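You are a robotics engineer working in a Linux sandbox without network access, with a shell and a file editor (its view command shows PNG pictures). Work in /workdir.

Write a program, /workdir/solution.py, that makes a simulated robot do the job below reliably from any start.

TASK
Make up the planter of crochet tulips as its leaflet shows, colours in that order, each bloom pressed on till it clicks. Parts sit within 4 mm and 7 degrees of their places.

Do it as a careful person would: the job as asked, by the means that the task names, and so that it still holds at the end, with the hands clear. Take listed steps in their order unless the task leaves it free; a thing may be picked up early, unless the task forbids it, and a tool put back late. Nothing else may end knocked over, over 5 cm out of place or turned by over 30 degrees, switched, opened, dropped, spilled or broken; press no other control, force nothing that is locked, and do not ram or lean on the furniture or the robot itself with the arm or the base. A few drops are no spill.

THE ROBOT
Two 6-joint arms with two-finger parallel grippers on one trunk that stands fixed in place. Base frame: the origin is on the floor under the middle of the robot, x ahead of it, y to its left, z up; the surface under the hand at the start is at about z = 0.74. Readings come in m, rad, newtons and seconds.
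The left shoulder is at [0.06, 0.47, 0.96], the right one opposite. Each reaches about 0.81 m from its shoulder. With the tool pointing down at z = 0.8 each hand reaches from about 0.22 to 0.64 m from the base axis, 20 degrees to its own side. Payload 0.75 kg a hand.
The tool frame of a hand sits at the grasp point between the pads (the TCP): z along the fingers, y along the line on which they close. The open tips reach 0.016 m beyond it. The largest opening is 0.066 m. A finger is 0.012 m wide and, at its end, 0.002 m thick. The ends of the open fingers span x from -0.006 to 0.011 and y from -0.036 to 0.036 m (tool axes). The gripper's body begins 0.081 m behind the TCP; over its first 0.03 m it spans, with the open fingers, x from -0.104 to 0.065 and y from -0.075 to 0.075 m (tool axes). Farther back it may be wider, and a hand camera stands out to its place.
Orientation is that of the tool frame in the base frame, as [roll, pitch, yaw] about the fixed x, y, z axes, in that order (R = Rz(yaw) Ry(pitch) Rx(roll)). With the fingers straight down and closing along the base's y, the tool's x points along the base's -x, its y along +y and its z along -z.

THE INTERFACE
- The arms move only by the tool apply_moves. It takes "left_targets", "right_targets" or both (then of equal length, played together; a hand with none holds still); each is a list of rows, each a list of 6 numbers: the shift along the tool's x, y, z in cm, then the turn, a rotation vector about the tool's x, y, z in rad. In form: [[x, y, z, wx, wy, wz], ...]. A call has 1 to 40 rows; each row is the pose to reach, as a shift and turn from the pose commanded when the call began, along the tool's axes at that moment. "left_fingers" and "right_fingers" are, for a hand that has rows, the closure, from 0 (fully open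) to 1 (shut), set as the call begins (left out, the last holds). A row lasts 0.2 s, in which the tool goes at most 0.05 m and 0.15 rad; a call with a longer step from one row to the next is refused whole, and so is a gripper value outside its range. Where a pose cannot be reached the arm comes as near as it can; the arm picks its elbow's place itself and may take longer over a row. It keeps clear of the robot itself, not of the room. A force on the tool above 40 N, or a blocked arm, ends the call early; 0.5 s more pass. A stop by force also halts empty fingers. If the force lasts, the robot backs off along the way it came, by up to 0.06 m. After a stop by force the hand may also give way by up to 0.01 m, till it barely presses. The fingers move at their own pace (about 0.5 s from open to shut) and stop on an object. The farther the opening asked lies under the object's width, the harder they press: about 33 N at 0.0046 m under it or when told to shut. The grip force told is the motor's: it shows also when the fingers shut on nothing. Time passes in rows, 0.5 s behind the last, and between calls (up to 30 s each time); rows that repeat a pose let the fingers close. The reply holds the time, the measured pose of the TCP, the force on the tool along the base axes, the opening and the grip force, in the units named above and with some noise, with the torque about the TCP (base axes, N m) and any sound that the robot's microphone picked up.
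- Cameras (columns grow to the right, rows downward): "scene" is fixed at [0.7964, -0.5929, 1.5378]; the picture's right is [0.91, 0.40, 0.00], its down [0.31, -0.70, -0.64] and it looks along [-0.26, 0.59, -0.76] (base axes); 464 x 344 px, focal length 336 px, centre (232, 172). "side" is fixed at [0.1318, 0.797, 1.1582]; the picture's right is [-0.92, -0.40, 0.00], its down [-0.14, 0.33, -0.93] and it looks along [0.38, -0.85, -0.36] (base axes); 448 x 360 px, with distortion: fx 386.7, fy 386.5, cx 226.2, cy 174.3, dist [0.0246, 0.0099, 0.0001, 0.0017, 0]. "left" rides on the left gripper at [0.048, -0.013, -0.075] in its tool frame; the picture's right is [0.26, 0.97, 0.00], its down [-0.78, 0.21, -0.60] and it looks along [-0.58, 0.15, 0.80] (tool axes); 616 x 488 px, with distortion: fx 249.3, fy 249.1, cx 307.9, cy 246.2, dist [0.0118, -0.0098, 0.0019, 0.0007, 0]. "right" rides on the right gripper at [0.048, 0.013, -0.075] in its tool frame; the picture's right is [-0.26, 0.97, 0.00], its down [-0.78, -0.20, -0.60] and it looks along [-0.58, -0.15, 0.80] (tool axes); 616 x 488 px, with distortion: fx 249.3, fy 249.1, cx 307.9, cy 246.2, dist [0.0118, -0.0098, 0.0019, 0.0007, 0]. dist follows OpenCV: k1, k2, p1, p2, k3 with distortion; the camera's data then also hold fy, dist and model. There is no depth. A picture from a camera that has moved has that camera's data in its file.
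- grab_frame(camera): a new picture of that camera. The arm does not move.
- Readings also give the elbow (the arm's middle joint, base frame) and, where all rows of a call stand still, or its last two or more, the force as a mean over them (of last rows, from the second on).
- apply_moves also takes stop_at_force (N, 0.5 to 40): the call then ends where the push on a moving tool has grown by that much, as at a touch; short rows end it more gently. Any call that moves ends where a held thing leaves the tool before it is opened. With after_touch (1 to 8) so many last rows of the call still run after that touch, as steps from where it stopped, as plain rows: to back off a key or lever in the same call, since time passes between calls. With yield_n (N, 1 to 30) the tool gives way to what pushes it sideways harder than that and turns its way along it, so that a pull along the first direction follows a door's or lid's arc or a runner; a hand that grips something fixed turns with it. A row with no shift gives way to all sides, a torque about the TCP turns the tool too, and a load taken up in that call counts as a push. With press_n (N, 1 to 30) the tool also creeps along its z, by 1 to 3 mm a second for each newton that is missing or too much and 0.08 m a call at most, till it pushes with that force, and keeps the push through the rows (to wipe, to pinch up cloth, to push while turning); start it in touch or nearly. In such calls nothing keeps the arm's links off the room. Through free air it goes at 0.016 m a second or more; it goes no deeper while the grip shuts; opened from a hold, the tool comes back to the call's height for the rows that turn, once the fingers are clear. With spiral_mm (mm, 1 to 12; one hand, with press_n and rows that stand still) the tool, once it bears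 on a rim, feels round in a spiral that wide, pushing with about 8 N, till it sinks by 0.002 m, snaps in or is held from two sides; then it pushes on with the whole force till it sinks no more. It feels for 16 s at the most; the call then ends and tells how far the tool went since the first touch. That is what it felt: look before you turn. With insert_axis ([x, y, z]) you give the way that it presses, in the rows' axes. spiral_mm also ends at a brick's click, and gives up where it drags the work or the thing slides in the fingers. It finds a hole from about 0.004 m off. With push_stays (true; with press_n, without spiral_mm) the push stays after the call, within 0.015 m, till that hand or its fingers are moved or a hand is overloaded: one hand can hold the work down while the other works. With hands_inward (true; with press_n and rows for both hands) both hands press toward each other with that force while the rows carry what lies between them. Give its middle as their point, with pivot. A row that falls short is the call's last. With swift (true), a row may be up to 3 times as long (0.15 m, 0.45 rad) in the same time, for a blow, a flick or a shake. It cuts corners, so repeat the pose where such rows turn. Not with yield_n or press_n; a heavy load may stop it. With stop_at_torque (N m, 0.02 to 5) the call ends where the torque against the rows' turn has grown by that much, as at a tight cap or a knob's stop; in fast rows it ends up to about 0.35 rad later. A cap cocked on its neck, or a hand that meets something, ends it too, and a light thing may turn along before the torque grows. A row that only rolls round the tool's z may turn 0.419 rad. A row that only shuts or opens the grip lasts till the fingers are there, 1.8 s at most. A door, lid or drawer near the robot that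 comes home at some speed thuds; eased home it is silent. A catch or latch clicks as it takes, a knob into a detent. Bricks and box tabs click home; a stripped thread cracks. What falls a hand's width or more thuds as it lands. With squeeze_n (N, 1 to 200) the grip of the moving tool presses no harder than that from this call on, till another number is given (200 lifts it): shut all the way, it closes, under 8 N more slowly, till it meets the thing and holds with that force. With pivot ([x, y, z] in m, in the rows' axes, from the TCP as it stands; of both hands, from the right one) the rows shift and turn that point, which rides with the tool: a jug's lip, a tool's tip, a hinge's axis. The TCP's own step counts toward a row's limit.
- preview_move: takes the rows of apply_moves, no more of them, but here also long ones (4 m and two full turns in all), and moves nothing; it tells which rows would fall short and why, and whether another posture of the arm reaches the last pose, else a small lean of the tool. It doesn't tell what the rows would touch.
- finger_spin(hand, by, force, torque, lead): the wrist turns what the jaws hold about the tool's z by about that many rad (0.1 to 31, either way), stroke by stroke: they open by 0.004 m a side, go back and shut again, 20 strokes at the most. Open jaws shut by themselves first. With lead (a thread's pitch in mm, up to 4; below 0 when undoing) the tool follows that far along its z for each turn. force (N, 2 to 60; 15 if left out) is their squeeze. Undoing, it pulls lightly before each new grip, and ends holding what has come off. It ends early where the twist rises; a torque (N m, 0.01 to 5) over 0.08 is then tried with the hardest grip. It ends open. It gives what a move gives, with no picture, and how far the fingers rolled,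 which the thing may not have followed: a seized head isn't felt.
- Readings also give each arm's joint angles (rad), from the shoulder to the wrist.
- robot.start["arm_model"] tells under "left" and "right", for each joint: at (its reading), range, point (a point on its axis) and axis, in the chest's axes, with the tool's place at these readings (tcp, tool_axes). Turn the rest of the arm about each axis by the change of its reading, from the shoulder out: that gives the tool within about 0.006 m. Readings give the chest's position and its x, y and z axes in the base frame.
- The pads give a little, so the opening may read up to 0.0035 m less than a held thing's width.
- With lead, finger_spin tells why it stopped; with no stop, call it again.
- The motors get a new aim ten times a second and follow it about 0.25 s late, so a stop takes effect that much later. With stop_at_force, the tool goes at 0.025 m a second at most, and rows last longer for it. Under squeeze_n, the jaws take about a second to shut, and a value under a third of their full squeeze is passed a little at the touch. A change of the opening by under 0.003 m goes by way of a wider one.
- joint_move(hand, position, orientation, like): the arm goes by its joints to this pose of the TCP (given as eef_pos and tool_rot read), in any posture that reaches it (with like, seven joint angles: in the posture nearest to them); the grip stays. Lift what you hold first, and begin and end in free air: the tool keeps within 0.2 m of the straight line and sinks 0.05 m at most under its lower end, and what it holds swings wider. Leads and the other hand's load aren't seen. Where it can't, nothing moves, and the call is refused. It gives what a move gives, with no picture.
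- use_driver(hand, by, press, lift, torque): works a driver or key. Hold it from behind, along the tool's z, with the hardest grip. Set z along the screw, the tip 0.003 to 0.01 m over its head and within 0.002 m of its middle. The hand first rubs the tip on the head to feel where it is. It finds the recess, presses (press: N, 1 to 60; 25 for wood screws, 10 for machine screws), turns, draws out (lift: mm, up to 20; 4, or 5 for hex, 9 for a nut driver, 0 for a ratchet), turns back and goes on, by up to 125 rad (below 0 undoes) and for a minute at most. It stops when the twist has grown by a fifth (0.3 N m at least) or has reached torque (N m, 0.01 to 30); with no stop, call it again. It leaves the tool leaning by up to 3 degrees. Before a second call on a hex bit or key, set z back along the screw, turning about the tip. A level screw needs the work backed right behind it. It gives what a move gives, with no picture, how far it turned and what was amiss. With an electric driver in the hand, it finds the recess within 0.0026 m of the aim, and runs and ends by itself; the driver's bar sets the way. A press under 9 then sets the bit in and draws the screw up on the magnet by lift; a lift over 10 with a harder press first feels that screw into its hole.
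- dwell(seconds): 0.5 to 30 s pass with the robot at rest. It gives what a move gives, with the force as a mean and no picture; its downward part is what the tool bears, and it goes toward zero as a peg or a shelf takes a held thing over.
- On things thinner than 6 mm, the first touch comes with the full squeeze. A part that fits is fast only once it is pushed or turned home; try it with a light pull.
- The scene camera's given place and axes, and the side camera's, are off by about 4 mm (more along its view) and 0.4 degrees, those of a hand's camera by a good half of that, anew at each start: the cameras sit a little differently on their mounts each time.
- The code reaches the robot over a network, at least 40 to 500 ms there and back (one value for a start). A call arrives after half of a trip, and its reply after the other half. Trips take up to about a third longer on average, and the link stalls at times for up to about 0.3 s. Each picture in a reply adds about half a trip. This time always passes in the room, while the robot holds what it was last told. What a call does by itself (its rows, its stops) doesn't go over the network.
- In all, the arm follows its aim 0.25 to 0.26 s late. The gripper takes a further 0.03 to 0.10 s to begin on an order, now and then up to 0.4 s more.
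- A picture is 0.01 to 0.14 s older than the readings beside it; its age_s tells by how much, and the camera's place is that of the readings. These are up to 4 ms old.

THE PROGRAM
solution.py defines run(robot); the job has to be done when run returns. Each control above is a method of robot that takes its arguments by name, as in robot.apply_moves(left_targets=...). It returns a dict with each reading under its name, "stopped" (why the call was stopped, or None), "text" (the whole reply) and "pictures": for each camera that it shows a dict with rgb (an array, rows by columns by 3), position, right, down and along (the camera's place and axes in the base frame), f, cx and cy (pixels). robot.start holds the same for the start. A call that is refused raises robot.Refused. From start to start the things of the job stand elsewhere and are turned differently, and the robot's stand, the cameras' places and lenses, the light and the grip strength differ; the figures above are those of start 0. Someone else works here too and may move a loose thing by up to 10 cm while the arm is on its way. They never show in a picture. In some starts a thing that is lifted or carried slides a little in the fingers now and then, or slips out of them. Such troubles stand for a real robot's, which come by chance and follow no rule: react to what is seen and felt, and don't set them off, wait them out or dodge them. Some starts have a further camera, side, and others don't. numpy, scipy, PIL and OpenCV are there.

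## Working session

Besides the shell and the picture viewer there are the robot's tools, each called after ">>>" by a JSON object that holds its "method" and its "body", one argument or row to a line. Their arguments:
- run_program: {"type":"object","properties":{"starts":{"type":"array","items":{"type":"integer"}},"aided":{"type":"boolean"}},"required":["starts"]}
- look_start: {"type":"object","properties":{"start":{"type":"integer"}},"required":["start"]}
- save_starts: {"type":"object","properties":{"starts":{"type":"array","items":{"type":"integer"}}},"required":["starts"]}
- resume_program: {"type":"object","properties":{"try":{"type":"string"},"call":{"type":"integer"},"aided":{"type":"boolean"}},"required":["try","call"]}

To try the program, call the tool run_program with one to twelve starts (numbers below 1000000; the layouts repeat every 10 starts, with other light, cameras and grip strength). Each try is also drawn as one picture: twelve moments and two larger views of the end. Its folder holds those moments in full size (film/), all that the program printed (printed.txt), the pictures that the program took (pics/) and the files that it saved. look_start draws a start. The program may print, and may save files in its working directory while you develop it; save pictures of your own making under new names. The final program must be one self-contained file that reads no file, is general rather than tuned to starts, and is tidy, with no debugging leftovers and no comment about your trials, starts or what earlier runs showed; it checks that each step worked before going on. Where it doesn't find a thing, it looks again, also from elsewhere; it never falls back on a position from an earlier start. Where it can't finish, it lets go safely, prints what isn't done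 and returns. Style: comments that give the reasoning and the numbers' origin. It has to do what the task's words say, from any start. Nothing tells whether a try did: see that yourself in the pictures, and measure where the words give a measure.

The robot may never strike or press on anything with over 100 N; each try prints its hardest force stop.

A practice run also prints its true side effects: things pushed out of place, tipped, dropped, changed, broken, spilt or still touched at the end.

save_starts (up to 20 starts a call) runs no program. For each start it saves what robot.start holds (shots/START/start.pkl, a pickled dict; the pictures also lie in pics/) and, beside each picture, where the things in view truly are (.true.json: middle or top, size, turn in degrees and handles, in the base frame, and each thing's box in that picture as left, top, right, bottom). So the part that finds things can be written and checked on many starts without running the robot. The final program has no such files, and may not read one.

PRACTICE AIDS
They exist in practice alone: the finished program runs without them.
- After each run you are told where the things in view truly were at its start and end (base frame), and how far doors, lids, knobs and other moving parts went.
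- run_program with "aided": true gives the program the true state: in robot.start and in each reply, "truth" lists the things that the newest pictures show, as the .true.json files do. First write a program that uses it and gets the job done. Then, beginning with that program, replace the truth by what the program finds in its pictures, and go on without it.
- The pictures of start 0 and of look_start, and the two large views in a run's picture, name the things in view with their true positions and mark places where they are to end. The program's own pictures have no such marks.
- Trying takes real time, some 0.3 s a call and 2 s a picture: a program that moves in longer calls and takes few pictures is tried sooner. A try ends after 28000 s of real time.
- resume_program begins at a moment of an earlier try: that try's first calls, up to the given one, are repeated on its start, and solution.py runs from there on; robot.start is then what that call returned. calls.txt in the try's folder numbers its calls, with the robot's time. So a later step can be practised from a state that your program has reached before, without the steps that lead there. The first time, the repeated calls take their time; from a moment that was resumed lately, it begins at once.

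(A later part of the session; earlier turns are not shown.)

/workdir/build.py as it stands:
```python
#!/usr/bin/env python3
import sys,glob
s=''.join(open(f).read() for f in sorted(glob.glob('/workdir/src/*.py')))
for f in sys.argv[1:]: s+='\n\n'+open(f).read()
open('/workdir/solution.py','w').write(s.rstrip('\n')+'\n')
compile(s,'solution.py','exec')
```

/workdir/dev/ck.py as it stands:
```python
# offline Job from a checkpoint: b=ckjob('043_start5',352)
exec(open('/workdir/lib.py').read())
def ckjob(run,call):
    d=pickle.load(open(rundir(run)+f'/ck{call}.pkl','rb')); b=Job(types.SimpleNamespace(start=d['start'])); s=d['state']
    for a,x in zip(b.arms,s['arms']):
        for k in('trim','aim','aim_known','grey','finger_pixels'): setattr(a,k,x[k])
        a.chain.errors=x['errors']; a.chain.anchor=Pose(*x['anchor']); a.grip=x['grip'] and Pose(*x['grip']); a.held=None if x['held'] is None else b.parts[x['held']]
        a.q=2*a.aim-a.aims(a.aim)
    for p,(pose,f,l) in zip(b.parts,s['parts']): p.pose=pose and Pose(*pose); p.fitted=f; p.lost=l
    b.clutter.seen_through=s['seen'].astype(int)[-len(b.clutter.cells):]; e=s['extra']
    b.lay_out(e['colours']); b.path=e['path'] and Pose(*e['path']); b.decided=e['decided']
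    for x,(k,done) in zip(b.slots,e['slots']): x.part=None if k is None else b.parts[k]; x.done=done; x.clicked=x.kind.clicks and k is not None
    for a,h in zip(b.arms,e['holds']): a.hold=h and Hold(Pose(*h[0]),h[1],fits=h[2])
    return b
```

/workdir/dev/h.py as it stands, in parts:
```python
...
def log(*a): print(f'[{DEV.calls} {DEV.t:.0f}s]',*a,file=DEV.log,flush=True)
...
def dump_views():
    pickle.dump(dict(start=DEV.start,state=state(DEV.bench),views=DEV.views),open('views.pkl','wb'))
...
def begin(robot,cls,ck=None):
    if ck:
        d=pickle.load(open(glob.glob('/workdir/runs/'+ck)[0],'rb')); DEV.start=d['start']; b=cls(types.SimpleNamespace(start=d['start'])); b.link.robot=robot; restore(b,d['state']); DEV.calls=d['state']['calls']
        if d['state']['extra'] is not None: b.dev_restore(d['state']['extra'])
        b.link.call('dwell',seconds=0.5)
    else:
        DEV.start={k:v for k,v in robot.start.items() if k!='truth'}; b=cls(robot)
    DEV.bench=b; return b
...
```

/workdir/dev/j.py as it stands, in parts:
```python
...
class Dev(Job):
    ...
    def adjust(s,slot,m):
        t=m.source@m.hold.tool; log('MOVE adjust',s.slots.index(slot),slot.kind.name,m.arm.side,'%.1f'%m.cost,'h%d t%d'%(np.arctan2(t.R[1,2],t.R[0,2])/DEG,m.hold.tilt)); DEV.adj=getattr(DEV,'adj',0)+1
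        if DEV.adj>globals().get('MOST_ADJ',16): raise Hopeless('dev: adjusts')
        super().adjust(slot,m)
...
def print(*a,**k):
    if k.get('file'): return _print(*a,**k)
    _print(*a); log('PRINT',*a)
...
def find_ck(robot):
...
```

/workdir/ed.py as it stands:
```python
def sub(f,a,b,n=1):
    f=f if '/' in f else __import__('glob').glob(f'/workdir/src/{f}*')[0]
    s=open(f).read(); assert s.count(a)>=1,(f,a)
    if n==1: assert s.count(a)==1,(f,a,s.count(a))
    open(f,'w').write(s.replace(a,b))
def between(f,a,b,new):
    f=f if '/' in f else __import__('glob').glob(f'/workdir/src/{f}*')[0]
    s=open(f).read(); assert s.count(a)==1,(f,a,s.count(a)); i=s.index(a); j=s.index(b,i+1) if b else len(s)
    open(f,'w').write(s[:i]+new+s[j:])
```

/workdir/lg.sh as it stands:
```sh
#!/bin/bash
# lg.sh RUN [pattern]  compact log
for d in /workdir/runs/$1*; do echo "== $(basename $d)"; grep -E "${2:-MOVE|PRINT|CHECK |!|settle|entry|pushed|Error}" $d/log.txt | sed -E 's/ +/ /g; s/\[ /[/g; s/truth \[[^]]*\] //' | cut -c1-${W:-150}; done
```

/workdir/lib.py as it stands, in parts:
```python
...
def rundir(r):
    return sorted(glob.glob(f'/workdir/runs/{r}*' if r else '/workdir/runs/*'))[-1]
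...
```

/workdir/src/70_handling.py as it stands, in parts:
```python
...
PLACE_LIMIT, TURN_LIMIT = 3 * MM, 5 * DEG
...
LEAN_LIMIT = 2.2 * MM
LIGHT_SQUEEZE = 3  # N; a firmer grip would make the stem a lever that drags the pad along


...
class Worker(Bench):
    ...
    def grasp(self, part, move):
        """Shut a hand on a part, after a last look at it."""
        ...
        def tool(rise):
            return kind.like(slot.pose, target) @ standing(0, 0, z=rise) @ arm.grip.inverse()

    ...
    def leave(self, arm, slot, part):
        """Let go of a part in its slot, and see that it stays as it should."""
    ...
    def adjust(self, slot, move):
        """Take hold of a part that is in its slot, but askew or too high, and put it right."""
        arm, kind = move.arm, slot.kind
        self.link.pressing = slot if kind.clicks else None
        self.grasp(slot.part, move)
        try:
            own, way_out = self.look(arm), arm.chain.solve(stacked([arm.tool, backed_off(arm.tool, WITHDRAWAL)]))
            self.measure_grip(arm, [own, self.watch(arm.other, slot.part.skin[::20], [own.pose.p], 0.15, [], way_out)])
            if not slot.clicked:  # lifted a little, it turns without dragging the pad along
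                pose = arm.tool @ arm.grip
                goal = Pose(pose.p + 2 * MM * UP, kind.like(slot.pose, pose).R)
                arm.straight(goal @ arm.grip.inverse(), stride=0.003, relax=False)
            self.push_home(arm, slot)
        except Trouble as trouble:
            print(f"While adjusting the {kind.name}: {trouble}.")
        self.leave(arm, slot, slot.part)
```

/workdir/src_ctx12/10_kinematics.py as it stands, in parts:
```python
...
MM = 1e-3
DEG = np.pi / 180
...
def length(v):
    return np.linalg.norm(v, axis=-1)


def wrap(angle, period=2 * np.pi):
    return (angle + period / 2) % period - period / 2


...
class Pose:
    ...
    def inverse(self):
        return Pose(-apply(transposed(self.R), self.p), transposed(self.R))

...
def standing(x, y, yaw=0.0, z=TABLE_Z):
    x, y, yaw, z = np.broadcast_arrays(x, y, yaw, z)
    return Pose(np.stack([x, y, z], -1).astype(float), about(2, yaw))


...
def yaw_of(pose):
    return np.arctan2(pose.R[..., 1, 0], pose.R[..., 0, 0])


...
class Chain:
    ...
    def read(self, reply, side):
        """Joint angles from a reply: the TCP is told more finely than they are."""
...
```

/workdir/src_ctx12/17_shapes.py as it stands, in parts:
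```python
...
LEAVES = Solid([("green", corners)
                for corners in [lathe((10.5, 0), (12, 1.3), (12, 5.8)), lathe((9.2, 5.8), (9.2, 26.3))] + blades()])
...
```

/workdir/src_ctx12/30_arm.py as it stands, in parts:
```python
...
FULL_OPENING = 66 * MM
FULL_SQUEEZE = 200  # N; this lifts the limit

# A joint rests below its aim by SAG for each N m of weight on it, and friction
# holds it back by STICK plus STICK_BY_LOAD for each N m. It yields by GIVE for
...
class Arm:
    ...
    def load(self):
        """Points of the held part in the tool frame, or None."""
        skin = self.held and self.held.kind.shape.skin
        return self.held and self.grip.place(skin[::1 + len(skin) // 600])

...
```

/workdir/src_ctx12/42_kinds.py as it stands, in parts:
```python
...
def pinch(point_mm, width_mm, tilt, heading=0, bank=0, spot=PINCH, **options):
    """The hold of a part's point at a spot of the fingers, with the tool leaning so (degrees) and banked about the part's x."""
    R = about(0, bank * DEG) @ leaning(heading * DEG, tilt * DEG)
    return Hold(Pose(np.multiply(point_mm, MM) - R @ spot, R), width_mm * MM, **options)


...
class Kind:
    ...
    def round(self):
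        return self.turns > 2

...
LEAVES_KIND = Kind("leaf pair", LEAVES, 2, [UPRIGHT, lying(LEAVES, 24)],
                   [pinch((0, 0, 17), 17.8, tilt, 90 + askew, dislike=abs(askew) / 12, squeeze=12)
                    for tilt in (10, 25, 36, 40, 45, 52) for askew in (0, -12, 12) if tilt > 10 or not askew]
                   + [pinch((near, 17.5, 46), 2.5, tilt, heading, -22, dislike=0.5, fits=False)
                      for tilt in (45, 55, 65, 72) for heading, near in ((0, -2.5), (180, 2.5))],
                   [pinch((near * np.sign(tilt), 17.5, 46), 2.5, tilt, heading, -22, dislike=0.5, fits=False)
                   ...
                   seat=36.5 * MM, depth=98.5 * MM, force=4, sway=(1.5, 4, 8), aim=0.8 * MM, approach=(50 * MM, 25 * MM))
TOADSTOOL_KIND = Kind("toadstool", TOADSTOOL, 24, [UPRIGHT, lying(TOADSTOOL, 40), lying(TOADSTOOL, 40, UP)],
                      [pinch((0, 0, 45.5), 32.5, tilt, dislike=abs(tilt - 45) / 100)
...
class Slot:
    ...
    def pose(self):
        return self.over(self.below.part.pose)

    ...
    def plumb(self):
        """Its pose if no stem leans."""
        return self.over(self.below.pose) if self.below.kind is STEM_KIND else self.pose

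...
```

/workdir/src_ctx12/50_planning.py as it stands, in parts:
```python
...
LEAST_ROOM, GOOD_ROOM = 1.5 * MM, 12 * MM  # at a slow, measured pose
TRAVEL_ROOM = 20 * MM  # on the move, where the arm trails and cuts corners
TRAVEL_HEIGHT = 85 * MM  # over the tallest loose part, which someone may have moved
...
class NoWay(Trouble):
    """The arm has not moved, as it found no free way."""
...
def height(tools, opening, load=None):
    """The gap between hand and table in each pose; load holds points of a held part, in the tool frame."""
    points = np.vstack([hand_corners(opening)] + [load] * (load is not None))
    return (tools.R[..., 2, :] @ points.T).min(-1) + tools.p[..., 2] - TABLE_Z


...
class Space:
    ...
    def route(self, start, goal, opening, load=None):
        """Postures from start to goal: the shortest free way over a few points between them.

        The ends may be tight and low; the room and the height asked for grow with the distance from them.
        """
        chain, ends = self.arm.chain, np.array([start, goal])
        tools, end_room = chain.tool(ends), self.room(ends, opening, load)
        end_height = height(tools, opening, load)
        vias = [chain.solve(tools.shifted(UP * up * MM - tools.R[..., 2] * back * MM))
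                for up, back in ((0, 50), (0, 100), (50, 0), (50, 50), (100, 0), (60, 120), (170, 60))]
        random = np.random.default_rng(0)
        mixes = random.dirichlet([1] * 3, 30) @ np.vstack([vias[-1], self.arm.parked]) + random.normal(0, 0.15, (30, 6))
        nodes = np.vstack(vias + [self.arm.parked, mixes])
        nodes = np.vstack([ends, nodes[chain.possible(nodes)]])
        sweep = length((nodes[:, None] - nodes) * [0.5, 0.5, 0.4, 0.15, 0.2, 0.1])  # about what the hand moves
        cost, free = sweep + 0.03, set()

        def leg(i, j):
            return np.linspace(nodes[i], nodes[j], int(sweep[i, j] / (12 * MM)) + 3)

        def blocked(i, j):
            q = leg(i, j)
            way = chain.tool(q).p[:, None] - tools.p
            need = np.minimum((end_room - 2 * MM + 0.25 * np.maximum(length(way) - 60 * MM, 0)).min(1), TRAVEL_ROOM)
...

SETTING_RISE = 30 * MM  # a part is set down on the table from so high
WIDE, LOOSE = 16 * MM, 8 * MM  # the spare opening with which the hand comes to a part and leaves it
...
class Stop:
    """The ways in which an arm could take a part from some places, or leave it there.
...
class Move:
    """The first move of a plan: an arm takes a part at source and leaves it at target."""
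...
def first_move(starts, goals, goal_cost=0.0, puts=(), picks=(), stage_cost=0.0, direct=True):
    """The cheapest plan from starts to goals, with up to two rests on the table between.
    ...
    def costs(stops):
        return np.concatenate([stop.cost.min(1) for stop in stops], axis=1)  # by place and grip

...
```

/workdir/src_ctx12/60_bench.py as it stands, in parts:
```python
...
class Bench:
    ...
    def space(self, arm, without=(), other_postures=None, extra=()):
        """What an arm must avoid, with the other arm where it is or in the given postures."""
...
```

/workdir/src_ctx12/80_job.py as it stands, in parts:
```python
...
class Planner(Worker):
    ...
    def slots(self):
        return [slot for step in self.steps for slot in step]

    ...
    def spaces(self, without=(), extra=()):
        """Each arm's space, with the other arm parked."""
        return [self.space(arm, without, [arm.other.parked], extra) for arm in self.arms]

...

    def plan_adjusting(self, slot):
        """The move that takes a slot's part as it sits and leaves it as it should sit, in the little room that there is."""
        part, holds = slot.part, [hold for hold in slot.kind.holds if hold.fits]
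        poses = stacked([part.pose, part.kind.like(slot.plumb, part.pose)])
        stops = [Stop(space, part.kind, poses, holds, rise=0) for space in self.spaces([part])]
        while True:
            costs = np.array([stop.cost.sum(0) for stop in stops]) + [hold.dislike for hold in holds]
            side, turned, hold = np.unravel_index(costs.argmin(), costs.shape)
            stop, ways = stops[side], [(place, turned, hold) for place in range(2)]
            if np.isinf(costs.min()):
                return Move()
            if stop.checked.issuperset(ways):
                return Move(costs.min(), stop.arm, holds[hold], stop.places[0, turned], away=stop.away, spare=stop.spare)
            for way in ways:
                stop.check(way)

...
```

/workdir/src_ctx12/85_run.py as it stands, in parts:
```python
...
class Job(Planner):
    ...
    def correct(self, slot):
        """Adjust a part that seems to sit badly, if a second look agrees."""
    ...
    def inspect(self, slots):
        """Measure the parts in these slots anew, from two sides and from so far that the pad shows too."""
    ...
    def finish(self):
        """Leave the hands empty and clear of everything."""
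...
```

```bash
cd /workdir && python3 - <<'E'
from ed import *
sub('50','''        The ends may be tight and low; the room and the height asked for grow with the distance from them.
''','''        The ends may be tight and low; the room and the height asked for grow with the distance from them.
        A longer way is taken if it wins room sooner, as by drawing straight back from between leaves.
''')
between('50','''        cost, free = sweep + 0.03, set()''','''SETTING_RISE = ''','''        cost, checked = sweep + 0.03, set()

        def leg(i, j):
            return np.linspace(nodes[i], nodes[j], int(sweep[i, j] / (12 * MM)) + 3)

        def risk(i, j):
            q = leg(i, j)
            way = chain.tool(q).p[:, None] - tools.p
            high = np.minimum((end_height - 10 * MM + 0.5 * length(way[..., :2])).min(1), TRAVEL_HEIGHT)
            if (height(chain.tool(q), opening, load) < high).any():
                return np.inf
            room = self.room(q, opening, load)
            need = np.minimum((end_room - 2 * MM + 0.25 * np.maximum(length(way) - 60 * MM, 0)).min(1), TRAVEL_ROOM)
            wish = np.clip((end_room + 0.3 * length(way)).min(1), LEAST_ROOM, GOOD_ROOM)
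            return np.inf if (room < need).any() else 0.3 * (np.maximum(1 - room / wish, 0) ** 2).sum()

        while True:
            before = sparse.csgraph.dijkstra(cost, indices=0, return_predecessors=True)[1]
            if before[1] < 0:
                raise NoWay(f"there is no free way for the {self.arm.side} arm")
            way = [1]
            while way[0]:
                way.insert(0, before[way[0]])
            unchecked = [(i, j) for i, j in zip(way, way[1:]) if (i, j) not in checked]
            if not unchecked:
                return np.vstack([leg(i, j)[1:] for i, j in zip(way, way[1:])])
            i, j = unchecked[0]
            cost[i, j] = cost[j, i] = cost[i, j] + risk(i, j)
            checked |= {(i, j), (j, i)}


''')
sub('42','''TOADSTOOL_KIND = Kind(''','''BLADE_TIPS = [pinch((0, -30, 68), 14, tilt, 90 + askew, dislike=abs(askew) / 30, squeeze=LIGHT_SQUEEZE, rough=True)
              for tilt in (36, 45, 55, 65) for askew in (0, -15, 15)]
TOADSTOOL_KIND = Kind(''')
sub('70','''LIGHT_SQUEEZE = 3  # N; a firmer grip would make the stem a lever that drags the pad along
''','')
sub('30','''FULL_SQUEEZE = 200  # N; this lifts the limit
''','''FULL_SQUEEZE = 200  # N; this lifts the limit
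LIGHT_SQUEEZE = 3  # N; for a planted part, on which a firmer grip would act as a lever and drag the pad along
''')
sub('80','''    def plan_adjusting(self, slot):
        """The move that takes a slot's part as it sits and leaves it as it should sit, in the little room that there is."""
        part, holds = slot.part, [hold for hold in slot.kind.holds if hold.fits]
''','''    def plan_turning(self, slot):
        """The move that turns a leaf pair toward straight, by 20 degrees at the most.

        Its neighbours leave little room at its sleeve. So the jaws come round a
        blade's tip as if it were turned already, and bring it to their middle as they shut.
        """
        part = slot.part
        angle = np.clip(wrap(yaw_of(slot.plumb) - yaw_of(part.pose), np.pi), -20 * DEG, 20 * DEG)
        turning = standing(0, 0, angle, 0)
        stops = [Stop(space, part.kind, (part.pose @ turning)[None], BLADE_TIPS, rise=0) for space in self.spaces([part])]
        for stop in stops:
            stop.spare += np.ptp(LEAVES.corners[:, 1]) * abs(angle)
        move = first_move(stops, stops)
        if move.arm:
            move.target, move.source = move.source, move.source @ turning.inverse()
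            move.hold = replace(move.hold, tool=turning @ move.hold.tool)
        return move

    def plan_adjusting(self, slot):
        """The move that takes a slot's part as it sits and leaves it as it should sit, in the little room that there is."""
        part, holds = slot.part, [hold for hold in slot.kind.holds if hold.fits]
        if part.kind is LEAVES_KIND and abs(part.pose.p[2] - slot.plumb.p[2]) < PLACE_LIMIT:
            move = self.plan_turning(slot)
            if move.arm:
                return move
''')
sub('70','''        self.grasp(slot.part, move)
        try:
            own, way_out''','''        self.grasp(slot.part, move)
        if move.hold.rough:  # the jaws have turned it as they shut
            arm.grip = move.hold.tool.inverse() @ move.source.inverse() @ move.target
            return self.leave(arm, slot, slot.part)
        try:
            own, way_out''')
E
cat > /tmp/a.py <<'E'
exec(open('/workdir/dev/ck.py').read())
link,V,st=load('054_start132')
b=ckjob('054_start132',499); arm=b.arms[0]; arm.q=V[123].q; arm.opening=V[123].opening
goal=V[125].q
sp=b.space(arm); op=min(arm.opening,V[125].opening); t0=time.time()
path=sp.route(arm.q,goal,op); print(time.time()-t0,len(path))
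print(np.round(sp.room(path,op)/MM,1))
for run,ck in (('054_start132',573),('054_start132',915),('054_start131',None),('054_start133',None),('054_start134',None),('054_start136',None),('054_start137',None),('054_start139',None),('054_start140',None)):
    ck=ck or max(int(f[2:-4]) for f in os.listdir(rundir(run)) if f.startswith('ck'))
    b=ckjob(run,ck); out=[]; t0=time.time()
    for k in range(6,11):
        slot=b.slots[k]; keep=slot.part.pose; o=[]
        for a in (8,-20,45,-85):
            slot.part.pose=standing(*keep.p[:2],yaw_of(slot.plumb)+a*DEG,keep.p[2])
            m=b.plan_turning(slot); o.append('%s%.1f'%(m.arm.side[0],m.cost) if m.arm else '--')
        slot.part.pose=keep; out.append(' '.join(o))
    print(run,ck,' | '.join(out),'%.0fs'%(time.time()-t0))
E
python3 /tmp/a.py 2>&1 | head -70
```

```text
0.12413549423217773 44
[ 3.9  5.9  7.4  9.1 11.2 13.4 16.4 20.  20.  20.  20.  20.  19.1 20.  20.  20.  20.  20.  20.  20.  20.  20.  20.  20.  20.  20.  20.  20.  20.  20.  20.  20.  20.
 20.  20.  20.  20.  20.  20.  20.  20.  20.  20.  20. ]
054_start132 573 l0.5 l1.8 -- -- | l0.0 l0.0 l1.4 -- | l0.0 l0.0 l4.5 -- | l0.0 l0.0 l2.2 -- | r0.0 r0.0 l0.6 r0.0 1s
054_start132 915 l0.5 l1.5 -- -- | l0.0 l0.0 l1.4 -- | l0.0 r0.0 r8.6 -- | l0.0 l0.0 l1.9 -- | r0.0 r0.0 l0.6 r0.0 1s
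054_start131 911 l0.0 l0.1 l0.8 l0.0 | l0.0 l0.0 l1.5 -- | l0.0 l0.7 -- -- | l0.0 l0.0 r1.5 -- | r0.0 r0.5 r0.0 -- 1s
054_start133 1201 l0.2 l0.4 -- l0.0 | l0.0 l0.0 l1.6 -- | l0.0 l0.9 -- -- | l0.0 l0.0 l0.7 -- | l0.0 r0.4 r0.0 r0.0 1s
054_start134 1223 l0.0 l0.0 l0.0 l0.2 | l0.0 l0.0 l2.0 -- | l0.1 l0.3 l1.9 -- | l0.0 l0.0 l1.1 -- | l0.0 r0.4 r0.0 r0.0 1s
054_start136 1004 l0.0 l0.1 -- l0.0 | l0.0 l0.0 l1.5 -- | l0.0 r0.7 -- -- | l0.0 l0.0 r2.0 -- | r0.0 r0.5 r0.0 r0.0 2s
054_start137 912 l0.6 l0.7 -- l0.0 | l0.1 l0.1 l1.6 -- | l0.0 l0.8 -- -- | l0.0 l0.0 l1.5 -- | l0.0 r0.1 l0.0 r0.0 2s
054_start139 1098 l0.0 l0.0 l0.0 l0.0 | l0.0 l0.0 l1.9 -- | l0.1 l0.6 l2.6 -- | l0.0 l0.0 l1.7 -- | r0.1 r0.5 r0.0 r0.0 2s
054_start140 874 l0.0 l0.3 -- l0.0 | l0.0 l0.0 l1.3 -- | l0.0 l0.6 -- -- | l0.0 l0.0 l1.2 -- | l0.0 r0.5 r0.0 r0.0 2s
```

```bash
cd /workdir && python3 - <<'E'
from ed import *
sub('42','for tilt in (36, 45, 55, 65) for askew in (0, -15, 15)]','for tilt in (36, 45, 55, 65) for askew in (0, -15, 15, -30, 30)]')
E
cat > dev/comb.py <<'E'
def run(robot):
    job=begin(robot,Dev,find_ck(robot))
    _g=Worker.grasp
    def g(s,part,m): _g(s,part,m); log('  grasp width',m.arm.opening/MM)
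    Worker.grasp=g
    try:
        for k,a in ((7,0),(8,18),(6,-12),(9,-18),(10,8)):
            slot=job.slots[k]
            if a:
                fake=types.SimpleNamespace(part=slot.part,plumb=slot.plumb@standing(0,0,a*DEG,0))
                job.adjust(slot,job.plan_turning(fake))
            for _ in range(3):
                if not slot.done: job.correct(slot)
        job.inspect(job.slots[6:11]); job.finish()
    except Exception: log(traceback.format_exc()); raise
    finally: dump_views()
E
./build.py dev/h.py dev/j.py dev/comb.py
```

```text
(no output)
```

>>> {"method": "resume_program", "body": {
  "try": "054_start132",
  "call": 573,
  "aided": true
}}

```text
start 132: the program crashed; ended at 1311 s after 107 calls; force stops 0; side effects: none; picture: runs/055_start132/film.png
truly, at the start (base frame, m): clay planter middle [0.444, 0.168, 0.763], turned 176.0 degrees; soil pad middle [0.441, -0.073, 0.766], turned 21.0 degrees; tulip stem middle [0.45, 0.268, 0.814], turned -87.0 degrees; leaf pair middle [0.233, 0.22, 0.776], turned -113.0 degrees; tulip stem middle [0.489, 0.269, 0.814], turned -87.0 degrees; leaf pair middle [0.614, 0.403, 0.776], turned -87.0 degrees; tulip stem middle [0.535, 0.269, 0.814], turned -87.0 degrees; leaf pair middle [0.663, 0.153, 0.776], turned -31.0 degrees; tulip stem middle [0.573, 0.273, 0.814], turned -87.0 degrees; leaf pair middle [0.483, 0.363, 0.776], turned 136.0 degrees; tulip stem middle [0.617, 0.272, 0.814], turned -87.0 degrees; leaf pair middle [0.764, 0.476, 0.776], turned 132.0 degrees; crochet toadstool middle [0.712, 0.357, 0.769], turned 106.0 degrees; tulip bloom middle [0.592, 0.06, 0.76], turned 83.0 degrees; tulip bloom middle [0.677, -0.156, 0.76], turned -151.0 degrees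; tulip bloom middle [0.576, -0.259, 0.76], turned 87.0 degrees
truly, at the end (base frame, m): clay planter middle [0.404, 0.08, 0.763], turned -168.0 degrees; soil pad middle [0.406, 0.08, 0.774], turned 12.0 degrees; tulip stem middle [0.53, 0.097, 0.821], turned 164.0 degrees; leaf pair middle [0.334, 0.056, 0.836], turned 12.0 degrees; tulip stem middle [0.478, 0.103, 0.843], turned -94.0 degrees; leaf pair middle [0.433, 0.077, 0.836], turned -167.0 degrees; tulip stem middle [0.433, 0.077, 0.832], turned -93.0 degrees; leaf pair middle [0.379, 0.083, 0.836], turned -11.0 degrees; tulip stem middle [0.38, 0.082, 0.832], turned -93.0 degrees; leaf pair middle [0.529, 0.097, 0.836], turned 9.0 degrees; tulip stem middle [0.334, 0.057, 0.843], turned -96.0 degrees; leaf pair middle [0.479, 0.103, 0.836], turned 11.0 degrees; crochet toadstool middle [0.712, 0.357, 0.769], turned 106.0 degrees; tulip bloom middle [0.371, 0.363, 0.76], turned 178.0 degrees; tulip bloom middle [0.677, -0.156, 0.76], turned -151.0 degrees; tulip bloom middle [0.576, -0.259, 0.76], turned 87.0 degrees
Traceback (most recent call last):
  File "solution.py", line 3060, in run
    job.adjust(slot,job.plan_turning(fake))
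    ~~~~~~~~~~^^^^^^^^^^^^^^^^^^^^^^^^^^^^^
  File "solution.py", line 2976, in adjust
    super().adjust(slot,m)
    ~~~~~~~~~~~~~~^^^^^^^^
  File "solution.py", line 2373, in adjust
    self.grasp(slot.part, move)
    ~~~~~~~~~~^^^^^^^^^^^^^^^^^
  File "solution.py", line 3053, in g
    def g(s,part,m): _g(s,part,m); log('  grasp width',m.arm.opening/MM)
                     ~~^^^^^^^^^^
  File "solution.py", line 2157, in grasp
    raise Trouble(f"the hand missed the {kind.name}")
<run_path>.Trouble: the hand missed the leaf pair
```

```bash
cd /workdir && W=170 ./lg.sh 055 'MOVE|CHECK |grasp width|fit|settle' | head -70
```

```text
== 055_start132
[578 1125s] fit [0, 1] LEAVES a0.95 s322 d[0.3 1.7 -0.1] r[0.2 0.3 0. ] q0.4 PAD a0.82 s198 d[0.5 -0.1 -0.4] r[0. 0. 0.1] q0.6
[578 1125s] CHECK 7 leaf pair 0.4 False [-0.1 1.7 0.5] [0.1 0.3 -16. ] d[-2.2 -5.9 -0.8] yaw-5.0 tilt0 z[0.8, 0.872]
[578 1125s] MOVE adjust 7 leaf pair left 0.0 h-78 t36
[581 1129s] fit [2] LEAVES a0.93 s166 d[-0. 0.3 0.1] r[0.1 0.2 -0.5] q1.1
[587 1140s] grasp width 12.0
[591 1145s] fit [3, 4] LEAVES a0.86 s141 d[-0.3 0.5 -1.8] r[-0.1 0.5 -8.7] q1.1 PAD a0.93 s209 d[-0.1 -0.3 -0.2] r[0. 0. 0.1] q0.6
[591 1145s] CHECK 7 leaf pair 1.1 False [-0.2 0.7 -0.2] [-0.1 0.5 -8.8] d[-3.2 -5.1 -0.3] yaw3.0 tilt0 z[0.8, 0.872]
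[596 1156s] fit [5, 6] LEAVES a0.92 s403 d[-0.7 1.9 0.3] r[0.2 -0.2 0.2] q0.4 PAD a0.94 s264 d[-0.5 0.1 -0.2] r[0. 0. -0.1] q0.6
[596 1156s] CHECK 7 leaf pair 0.4 False [-0.2 1.9 0.2] [0.2 -0.2 -8.5] d[-2.3 -6.1 -0.6] yaw3.0 tilt0 z[0.8, 0.872]
[596 1156s] MOVE adjust 7 leaf pair left 0.0 h-77 t36
[599 1162s] fit [7] LEAVES a0.91 s158 d[0.1 -0.5 -0. ] r[-0.1 0.8 -0.4] q1.1
[604 1172s] grasp width 12.9
[608 1176s] fit [8, 9] LEAVES a0.89 s144 d[0.4 0.3 -1. ] r[-0.1 0.5 -6.6] q1.1 PAD a0.95 s209 d[-0.4 0.4 -0.3] r[0. 0. 0.] q0.6
[608 1176s] CHECK 7 leaf pair 1.1 False [0.8 -0.2 -0.3] [-0.1 0.5 -6.9] d[-2.8 -5.1 -0. ] yaw5.0 tilt0 z[0.8, 0.872]
[613 1187s] fit [10, 11] LEAVES a0.91 s400 d[0.4 1.2 0.6] r[0.2 -0.1 -0.1] q0.4 PAD a0.93 s248 d[-0.3 0.2 -0.1] r[-0. 0. 0.] q0.6
[613 1187s] CHECK 7 leaf pair 0.4 False [0.6 1. 0.2] [0.2 -0.2 -7. ] d[-2. -6.4 -0.7] yaw5.0 tilt0 z[0.8, 0.872]
[613 1187s] MOVE adjust 7 leaf pair left 0.0 h-77 t36
[616 1194s] fit [12] LEAVES a0.91 s162 d[0.4 -0.6 -0.1] r[-0.2 0.5 -0.1] q1.1
[623 1205s] settle miss [1.1 -0.9 1.9] F [-4.0, 1.4, 1.1]
[624 1207s] grasp width 13.1
[628 1211s] fit [13, 14] LEAVES a0.91 s151 d[0.8 0.5 0.1] r[1.2 0.4 -1.2] q1.3 PAD a0.87 s185 d[-0.3 -0. -0.4] r[0. 0. 0.] q0.6
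[628 1211s] CHECK 7 leaf pair 1.4 True [1.1 0.5 -1.5] [1.2 0.4 -1.4] d[-3.2 -3.9 1.2] yaw10.0 tilt0 z[0.8, 0.872]
[628 1211s] MOVE adjust 8 leaf pair right 0.8 h105 t65
[632 1223s] fit [15] LEAVES a0.87 s148 d[-0.9 0.1 0.3] r[-0.8 -0.1 -0.4] q1.8
[638 1235s] grasp width 14.3
[642 1239s] fit [16, 17] LEAVES a0.87 s163 d[1.2 -0.3 1.5] r[0. -0.1 -2.1] q1.1 PAD a0.80 s161 d[0.1 0.5 0.2] r[-0. -0. 0.2] q0.9
[642 1239s] CHECK 8 leaf pair 1.2 False [1.1 -0.8 0.6] [-0. -0.1 15.2] d[-2.4 -6.3 -1.4] yaw-153.0 tilt0 z[0.8, 0.872]
[648 1258s] fit [18, 19] LEAVES a0.94 s268 d[1.2 -0.3 -0.5] r[0.6 0.1 0.4] q0.5 PAD a0.92 s297 d[-0. -1. -0.7] r[0. 0. -0.3] q0.5
[648 1258s] CHECK 8 leaf pair 0.4 False [1.2 0.8 1. ] [0.6 -0.1 16. ] d[-2.7 -6.4 -1. ] yaw-153.0 tilt0 z[0.8, 0.872]
[648 1258s] MOVE adjust 8 leaf pair left 0.0 h-77 t36
[651 1262s] fit [20] LEAVES a0.91 s154 d[1. -0.7 -0.3] r[-0.4 -0.4 0. ] q1.1
[654 1270s] grasp width 12.9
[658 1274s] fit [21, 22] LEAVES a0.90 s171 d[1.4 0.3 -0.8] r[0.3 -0. 1.7] q1.2 PAD a0.93 s217 d[-0.2 0.5 -0.4] r[0. -0. -0.] q0.6
[658 1274s] CHECK 8 leaf pair 1.4 True [1.6 -0.2 -0. ] [0.3 -0. 1.5] d[-3.6 -4.7 -0.2] yaw-167.0 tilt0 z[0.8, 0.872]
[658 1274s] MOVE adjust 6 leaf pair left 0.0 h-90 t36
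[661 1278s] fit [23] LEAVES a0.90 s178 d[-0.1 -0.4 -0.2] r[0.2 0.1 -0.5] q1.2
[667 1290s] grasp width 13.299999999999999
[671 1294s] fit [24, 25] LEAVES a0.93 s160 d[-1. 0.3 0.1] r[1. 0.2 8.7] q1.3 PAD a0.73 s101 d[1.9 1.9 -0.3] r[-0. 0. 0.] q0.8
[671 1294s] CHECK 6 leaf pair 1.4 True [-1. 0.3 -0.8] [0.9 0.3 -3.5] d[-2.9 -6.2 0.7] yaw8.0 tilt0 z[0.8, 0.872]
[671 1294s] MOVE adjust 9 leaf pair left 0.0 h-95 t65
[674 1299s] fit [26] LEAVES a0.93 s174 d[0.1 0.5 0.7] r[0.4 -0.1 0. ] q1.5
[680 1311s] fit [27] LEAVES a0.83 s148 d[-0.5 2.3 -0.9] r[8.7 3. -2.6] q1.7
 def g(s,part,m): _g(s,part,m); log(' grasp width',m.arm.opening/MM)
```

```bash
cd /workdir && python3 - <<'E'
from ed import *
sub('80','''        if part.kind is LEAVES_KIND and abs(part.pose.p[2] - slot.plumb.p[2]) < PLACE_LIMIT:
            move = self.plan_turning(slot)
            if move.arm:
                return move
''','')
sub('80','''            if np.isinf(costs.min()):
                return Move()
''','''            if np.isinf(costs.min()):
                return self.plan_turning(slot) if part.kind is LEAVES_KIND else Move()
''')
sub('80','''        Its neighbours leave little room at its sleeve. So the jaws come round a
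        blade's tip as if it were turned already, and bring it to their middle as they shut.
''','''        Its neighbours may leave no room at its sleeve. So the jaws come round a blade's tip as if it
        were turned already, and bring it to their middle as they shut. About 4 degrees are lost in play.
''')
sub('80','''        angle = np.clip(wrap(yaw_of(slot.plumb) - yaw_of(part.pose), np.pi), -20 * DEG, 20 * DEG)
''','''        angle = wrap(yaw_of(slot.plumb) - yaw_of(part.pose), np.pi)
        angle = np.sign(angle) * min(abs(angle) + 4 * DEG, 20 * DEG)
''')
sub('42','for tilt in (36, 45, 55, 65) for askew in (0, -15, 15, -30, 30)]','for tilt in (36, 45, 55) for askew in (0, -15, 15, -30, 30)]')
E
for r in 054_start133 054_start131 054_start137 054_start139; do W=170 ./lg.sh $r 'PRINT|settle miss|comedown|adjust|!' | head -40; done
```

```text
== 054_start133
[124 267s] PRINT The leaflet shows, from the left: red, yellow, purple, white, pink
[127 303s] PRINT The white bloom has left its place.
[127 303s] PRINT Trouble: the white bloom is not where it was.
[355 806s] settle miss [-2. 0.5 -1.4] F [1.2, -1.1, 1.7]
[769 1626s] ! apply_moves ['heard: snap']
[809 1703s] ! apply_moves ['heard: snap']
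[858 1796s] ! apply_moves ['heard: snap']
[890 1860s] PRINT Trouble: the white bloom can't be made out in the fingers.
[900 1903s] PRINT Trouble: the white bloom can't be made out in the fingers.
[913 1939s] PRINT Trouble: the white bloom is not where it was.
[997 2132s] ! apply_moves ['heard: snap']
[1040 2249s] settle miss [-0.4 -1. -1. ] F [-2.3, -1.1, 1.1]
[1112 2453s] ! apply_moves ['heard: snap']
[1201 2671s] PRINT END done=17/17
== 054_start131
[66 124s] PRINT The leaflet shows, from the left: red, yellow, purple, white, pink
[235 479s] settle miss [-3. 0.5 -2.7] F [0.8, -1.1, 1.6]
[238 483s] PRINT Trouble: something keeps the hand from the stem.
[360 720s] settle miss [1.8 0.4 2.9] F [10.6, -3.1, -4.5]
[363 724s] PRINT Trouble: something keeps the hand from the leaf pair.
[616 1226s] settle miss [-1.7 -0.7 -1.9] F [-1.7, 0.2, 2.5]
[657 1312s] ! apply_moves ['heard: snap']
[695 1381s] ! apply_moves ['heard: snap']
[736 1454s] ! apply_moves ['heard: snap']
[792 1559s] ! apply_moves ['heard: snap']
[833 1625s] ! apply_moves ['heard: snap']
[841 1634s] settle miss [-0.1 -0.6 -1.4] F [3.0, 4.4, 1.1]
[911 1809s] PRINT END done=17/17
== 054_start137
[66 127s] PRINT The leaflet shows, from the left: red, yellow, purple, white, pink
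[416 863s] settle miss [0.2 -1.5 1.2] F [12.7, -1.6, -6.5]
[420 870s] PRINT Trouble: the hand missed the leaf pair.
[650 1343s] ! apply_moves ['heard: snap']
[658 1352s] settle miss [0.5 -0.7 -1.8] F [-2.9, -3.2, -3.1]
[686 1409s] ! apply_moves ['heard: snap']
[724 1471s] ! apply_moves ['heard: snap']
[763 1538s] ! apply_moves ['heard: snap']
[810 1618s] PRINT Trouble: the pink bloom did not go in.
[826 1654s] ! apply_moves ['heard: snap']
[912 1852s] PRINT END done=17/17
== 054_start139
[66 131s] PRINT The leaflet shows, from the left: red, yellow, purple, white, pink
[575 1246s] PRINT The red bloom has left its place.
[575 1246s] PRINT Trouble: the red bloom is not where it was.
[659 1441s] ! apply_moves ['heard: snap']
[690 1501s] ! apply_moves ['heard: snap']
[726 1562s] ! apply_moves ['heard: snap']
[763 1628s] ! apply_moves ['heard: snap']
[798 1687s] ! apply_moves ['heard: snap']
[827 1773s] MOVE adjust 13 purple bloom left 0.2 h-79 t10
[856 1833s] MOVE adjust 14 white bloom left 0.2 h-105 t25
[901 1949s] MOVE adjust 14 white bloom left 0.2 h-107 t25
[930 2006s] MOVE adjust 14 white bloom left 0.2 h-106 t10
[974 2111s] MOVE adjust 14 white bloom left 0.2 h-105 t25
[1011 2214s] MOVE adjust 14 white bloom left 0.2 h-108 t25
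[1098 2431s] PRINT END done=17/17
```

```bash
cd /workdir && W=210 ./lg.sh 054_start133 '.' | awk -F'[][ ]' '$2>=866 && $2<=1125' | grep -v CHECKPOINT | head -70
```

```text
[868 1804s] fit [241, 242] purple a0.75 s122 d[0.5 0.8 -0.4] r[0. 0. -0.1] q0.6 PAD a0.74 s120 d[-0.5 0.5 0.3] r[0. -0. 0.3] q0.7
[868 1804s] plumb [0.6 4. 2.4] -> [0.6 0.6 1.3]
[868 1804s] pushed [0.1 -2.1 1.4] F None
[872 1810s] fit [243, 244] purple a0.85 s224 d[0.2 0.3 -0.4] r[-0.1 -0.2 -0.1] q0.4 PAD a0.72 s122 d[0.4 -0.9 0. ] r[0. -0. -0.] q0.7
[872 1810s] CHECK 13 purple bloom 0.4 True [-0.2 1.3 1.1] [-0.2 -0.2 -0. ] d[6.1 -2.5 -1.5] yaw-125.0 tilt0 z[0.887, 0.927]
[873 1816s] MOVE white bloom right 0.4 from [37.2 -23.2] slot 14 [41.2 2.9] h89 t45 at [0. 0. 24.]
[876 1825s] fit*21 [245] white a0.60 s89 d[-0.4 -2.4 0.2] r[-0.6 0.8 1.7] q0.5
[886 1850s] fit*21 [247, 248] white a0.39 s77 d[0.1 0.5 -2.1] r[0.2 0.1 -0. ] q0.5 STEM a0.80 s50 d[-0.5 -0. 0. ] r[-0.5 -0.5 0. ] q1.9 PAD a0.68 s117 d[-1.4 0.3 0.1] r[-0. -0. -0.] q0.7
[888 1854s] fit*21 [247, 248, 249] white a0.33 s80 d[0.3 0.6 -1.5] r[0.2 0.2 -0.1] q0.5 STEM a0.84 s68 d[-0.6 -0. 0.1] r[-0.3 -0.4 0. ] q1.9 PAD a0.82 s227 d[-1.5 0.3 0. ] r[0. -0. -0.1] q0.6
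[890 1860s] fit*21 [247, 248, 249, 250] white a0.36 s119 d[0.2 0.8 -1.6] r[0.5 0.2 -0. ] q0.4 STEM a0.81 s83 d[-0.5 -0. 0.2] r[-0.3 0.3 0. ] q1.9 PAD a0.84 s221 d[-0.2 0.1 0.1] r[-0. 0. -0.1] q0.6
[890 1860s] PRINT Trouble: the white bloom can't be made out in the fingers.
[892 1872s] MOVE white bloom right 0.0 from [41.2 2.9] slot 14 [41.1 2.9] h88 t46 at [0.2 -0.4 24.4]
[896 1883s] fit*21 [251, 252] white a0.32 s63 d[-0. 0.7 -2.2] r[0.2 0.1 -0. ] q0.5 STEM a0.83 s57 d[-0.1 -0. 0.2] r[-0.4 0.2 0. ] q1.9 PAD a0.73 s126 d[-0.2 -0.2 0.4] r[-0. -0. 0.] q0.7
[898 1892s] fit*21 [251, 252, 253] white a0.30 s89 d[-0.3 0.9 -2.4] r[0.5 0.2 0. ] q0.5 STEM a0.89 s89 d[-0.1 0.2 0.1] r[-0.7 0.4 -0. ] q1.8 PAD a0.72 s137 d[0.2 0.3 0.2] r[0. -0. -0.] q0.6
[900 1903s] fit*21 [251, 252, 253, 254] white a0.28 s101 d[-0.4 0.8 -0.9] r[-0.1 -0. -0. ] q0.5 STEM a0.92 s109 d[-0.2 0.6 0.1] r[-0. 0.4 -0. ] q1.8 PAD a0.78 s209 d[0.1 0.1 0.1] r[0. 0. -0.1] q0.6
[900 1903s] PRINT Trouble: the white bloom can't be made out in the fingers.
[902 1915s] MOVE white bloom right 2.9 from [41.1 3. ] rest [51.2 -6.6] h82 t46 at [0.2 -0.4 24.4]
[913 1939s] fit*21 [256] white a0.39 s62 d[1.9 0.5 -0. ] r[0. 0. 0.1] q1.6
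[913 1939s] PRINT Trouble: the white bloom is not where it was.
[977 2061s] find white bloom 30 [(np.float64(0.61), [516.0, -65.0, 781.0], np.float64(-1.0))]
[977 2061s] MOVE pink bloom left 0.0 from [32.1 13.3] slot 15 [41.2 -2.4] h-76 t35 at [0. 0. 24.]
[980 2097s] fit [287] pink a0.82 s137 d[0. -0.5 -0. ] r[0.1 0. -0.1] q0.9
[989 2119s] fit [289, 290] pink a0.78 s162 d[-0.1 0.3 0.1] r[0.1 -0.2 0. ] q0.5 STEM a0.88 s110 d[0.9 0. 0. ] r[-0.1 0.4 -0. ] q1.3 PAD a0.88 s121 d[1. 0.5 -0. ] r[-0. 0. 0.3] q0.7
[993 2127s] entry [-0.8 -0.2 9.2]
[997 2132s] ! apply_moves ['heard: snap']
[998 2133s] lower 9.2/3 7.6/3 2.9/2 0.5/3 -0.5/5
[1001 2135s] fit [291, 292] pink a0.77 s165 d[-0.2 1. 0.7] r[0.5 -0.2 0.1] q0.5 PAD a0.92 s114 d[0.3 0.1 -0. ] r[0. 0. -0.] q0.8
[1007 2140s] fit [293, 294] pink a0.75 s158 d[0.1 0. -0.1] r[0.3 -0.2 0. ] q0.5 PAD a0.87 s114 d[0.3 -0.1 0. ] r[0. 0. -0.] q0.8
[1007 2140s] plumb [1.9 0.1 0.3] -> [0.6 0.1 1.3]
[1007 2140s] pushed [0.5 0.7 0.6] F None
[1011 2145s] fit [295, 296] pink a0.87 s276 d[0. 0.7 0.4] r[-0.3 -0.6 -0.1] q0.4 PAD a0.93 s125 d[0.3 0.2 -0. ] r[-0. 0. 0.1] q0.8
[1011 2145s] CHECK 15 pink bloom 0.4 True [-0.6 0.6 1.8] [-0.3 -0.6 0. ] d[33.9 93.1 -14.1] yaw-125.0 tilt0 z[0.887, 0.927]
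[1012 2151s] MOVE rough white bloom right 1.5 d0.1 w34 from [51.6 -6.5 78.1] h75 t29 at [-0. 0. 22.7]
[1016 2175s] fit [297] white a0.61 s99 d[-0.8 1. 0.2] r[0. -0. 1.1] q0.8
[1030 2219s] fit [300] white a0.72 s112 d[3.3 0.6 0.3] r[-0. -0. -1.9] q1.1
[1030 2219s] MOVE rough white bloom right 1.6 d0.3 w34 from [53.1 -10.2 78. ] h45 t9 at [0. 0. 22.7]
[1033 2237s] fit*21 [301] white a0.58 s98 d[0.2 -1.2 -0. ] r[0. -0. -0.9] q0.6
[1040 2249s] settle miss [-0.4 -1. -1. ] F [-2.3, -1.1, 1.1]
[1052 2291s] fit [304] white a0.63 s107 d[1.9 1.1 0. ] r[-0. -0. -1.6] q0.6
[1052 2291s] MOVE rough white bloom right 1.3 d0.3 w34 from [49.3 -13.4 78. ] h59 t9 at [-0. 0. 22.7]
[1055 2307s] fit*22 [305] white a0.53 s90 d[-1.6 0.1 1.6] r[-0.8 -0.7 12.3] q0.6
[1069 2352s] fit*21 [308] white a0.51 s88 d[-2.4 -1. -0.2] r[0. -0. -0.4] q0.6
[1069 2352s] MOVE white bloom right 6.9 from [49. -14.8] rest [43.1 -19.9] h-19 t120 at [0. 0. 22.]
[1072 2373s] fit [309] white a0.80 s102 d[0.5 2.3 0.7] r[-0. 0. 2.1] q1.5
[1088 2402s] fit [312] white a0.79 s109 d[0.3 2.3 -0. ] r[-0.2 0.3 0. ] q0.5
[1088 2402s] MOVE white bloom right 1.6 from [43.1 -19.7] slot 14 [41.2 3. ] h-15 t62 at [0. 0. 28.]
[1091 2412s] fit [313] white a0.77 s108 d[2.3 -0.4 0.2] r[-0.2 1.1 0.4] q0.5
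[1102 2435s] fit*21 [315, 316] white a0.70 s109 d[-0.2 -0. 0.1] r[-0.2 0.1 0. ] q0.6 STEM a0.47 s9 d[-0.2 0.1 0.1] r[0.6 0.7 0. ] q1.9 PAD a0.58 s29 d[-0.2 0.2 -0.2] r[0. -0. -0.1] q1.0
[1104 2439s] fit*21 [315, 316, 317] white a0.71 s174 d[-0.5 0.3 0. ] r[-0.1 0.2 0.1] q0.4 STEM a0.47 s9 d[-0.1 0.1 0. ] r[0.4 0.3 0. ] q1.9 PAD a0.58 s29 d[-0.2 0.3 -0.2] r[0. -0. -0.1] q1.0
[1106 2443s] fit*21 [315, 316, 317, 318] white a0.74 s243 d[-0.5 0.3 -0.2] r[-0.1 0.3 0.2] q0.4 STEM a0.47 s9 d[-0.1 0.1 0. ] r[0.4 0.3 0. ] q1.9 PAD a0.58 s29 d[-0.2 0.3 -0.2] r[0. -0. -0.1] q1.0
[1108 2448s] entry [0.8 -0.3 11.5]
[1112 2453s] ! apply_moves ['heard: snap']
[1113 2454s] lower 11.5/2 7.0/3 3.7/3 1.7/2 0.8/5
[1116 2455s] fit [319, 320] white a0.72 s97 d[-0.2 -0.1 0.1] r[0. 0.4 0. ] q0.7 PAD a0.80 s39 d[-0.6 -0.6 0.2] r[-0. -0. -0.2] q1.0
[1122 2461s] fit [321, 322] white a0.69 s89 d[-0.4 0. -0.1] r[-0.2 0.2 0. ] q0.7 PAD a0.82 s45 d[-0.6 -0.7 0.3] r[-0. -0. -0.2] q1.0
[1122 2461s] plumb [1. -1.8 1.4] -> [0.1 -0.8 1.7]
[1122 2461s] pushed [-0.6 0.2 1.1] F None
```

```bash
cd /workdir && ./sv.py 054_start133 6 230 245f 247f 248f 249f 250f 256f 245l 247l 248l 249l 250l 256l 297f 300f 305f 308f 309f 312f 2>&1 | tail -3; cat sv.py | head -30
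```

```text
#!/usr/bin/env python3
# sv.py RUN cols px idx...   (idx: N = whole picture, Nf = crop on last fit, Nl = labels, N.k f = k-th fit)
exec(open('/workdir/lib.py').read())
link,V,st=load(sys.argv[1].strip('-')); cols,px=int(sys.argv[2]),int(sys.argv[3]); ims=[]; labs=[]; toks=[]
for a in sys.argv[4:]:
    suf=a.lstrip('0123456789:.-'); core=a[:len(a)-len(suf)]
    toks+=[(str(i),suf) for i in range(len(V))[slice(*[int(x) if x else None for x in core.split(':')])]] if ':' in core else [(core,suf)]
for core,suf in toks:
    i,k=(core.split('.')+['-1'])[:2]; v=V[int(i)]
    if suf and v.fits and 'w' not in suf:
        G=guesses(v.fits[int(k)],'b' in suf); half=None
        if 'z' in suf: im=crop(v,G,px,c=G[0].pose.p,half=.035,lab='l' in suf)
        else: im=crop(v,G,px,lab='l' in suf)
    else:
        im=labim(v.labels)[::-1,::-1] if 'l' in suf else (255*(bgr(v)/255.)**.75).astype(np.uint8)
        im=cv2.resize(np.ascontiguousarray(im),(px,px*488//616),interpolation=cv2.INTER_AREA)
    ims.append(im); labs.append(f'{int(i)%len(V)}{v.arm.side[0]} c{v.call}')
mont(ims,cols,labels=labs)
```

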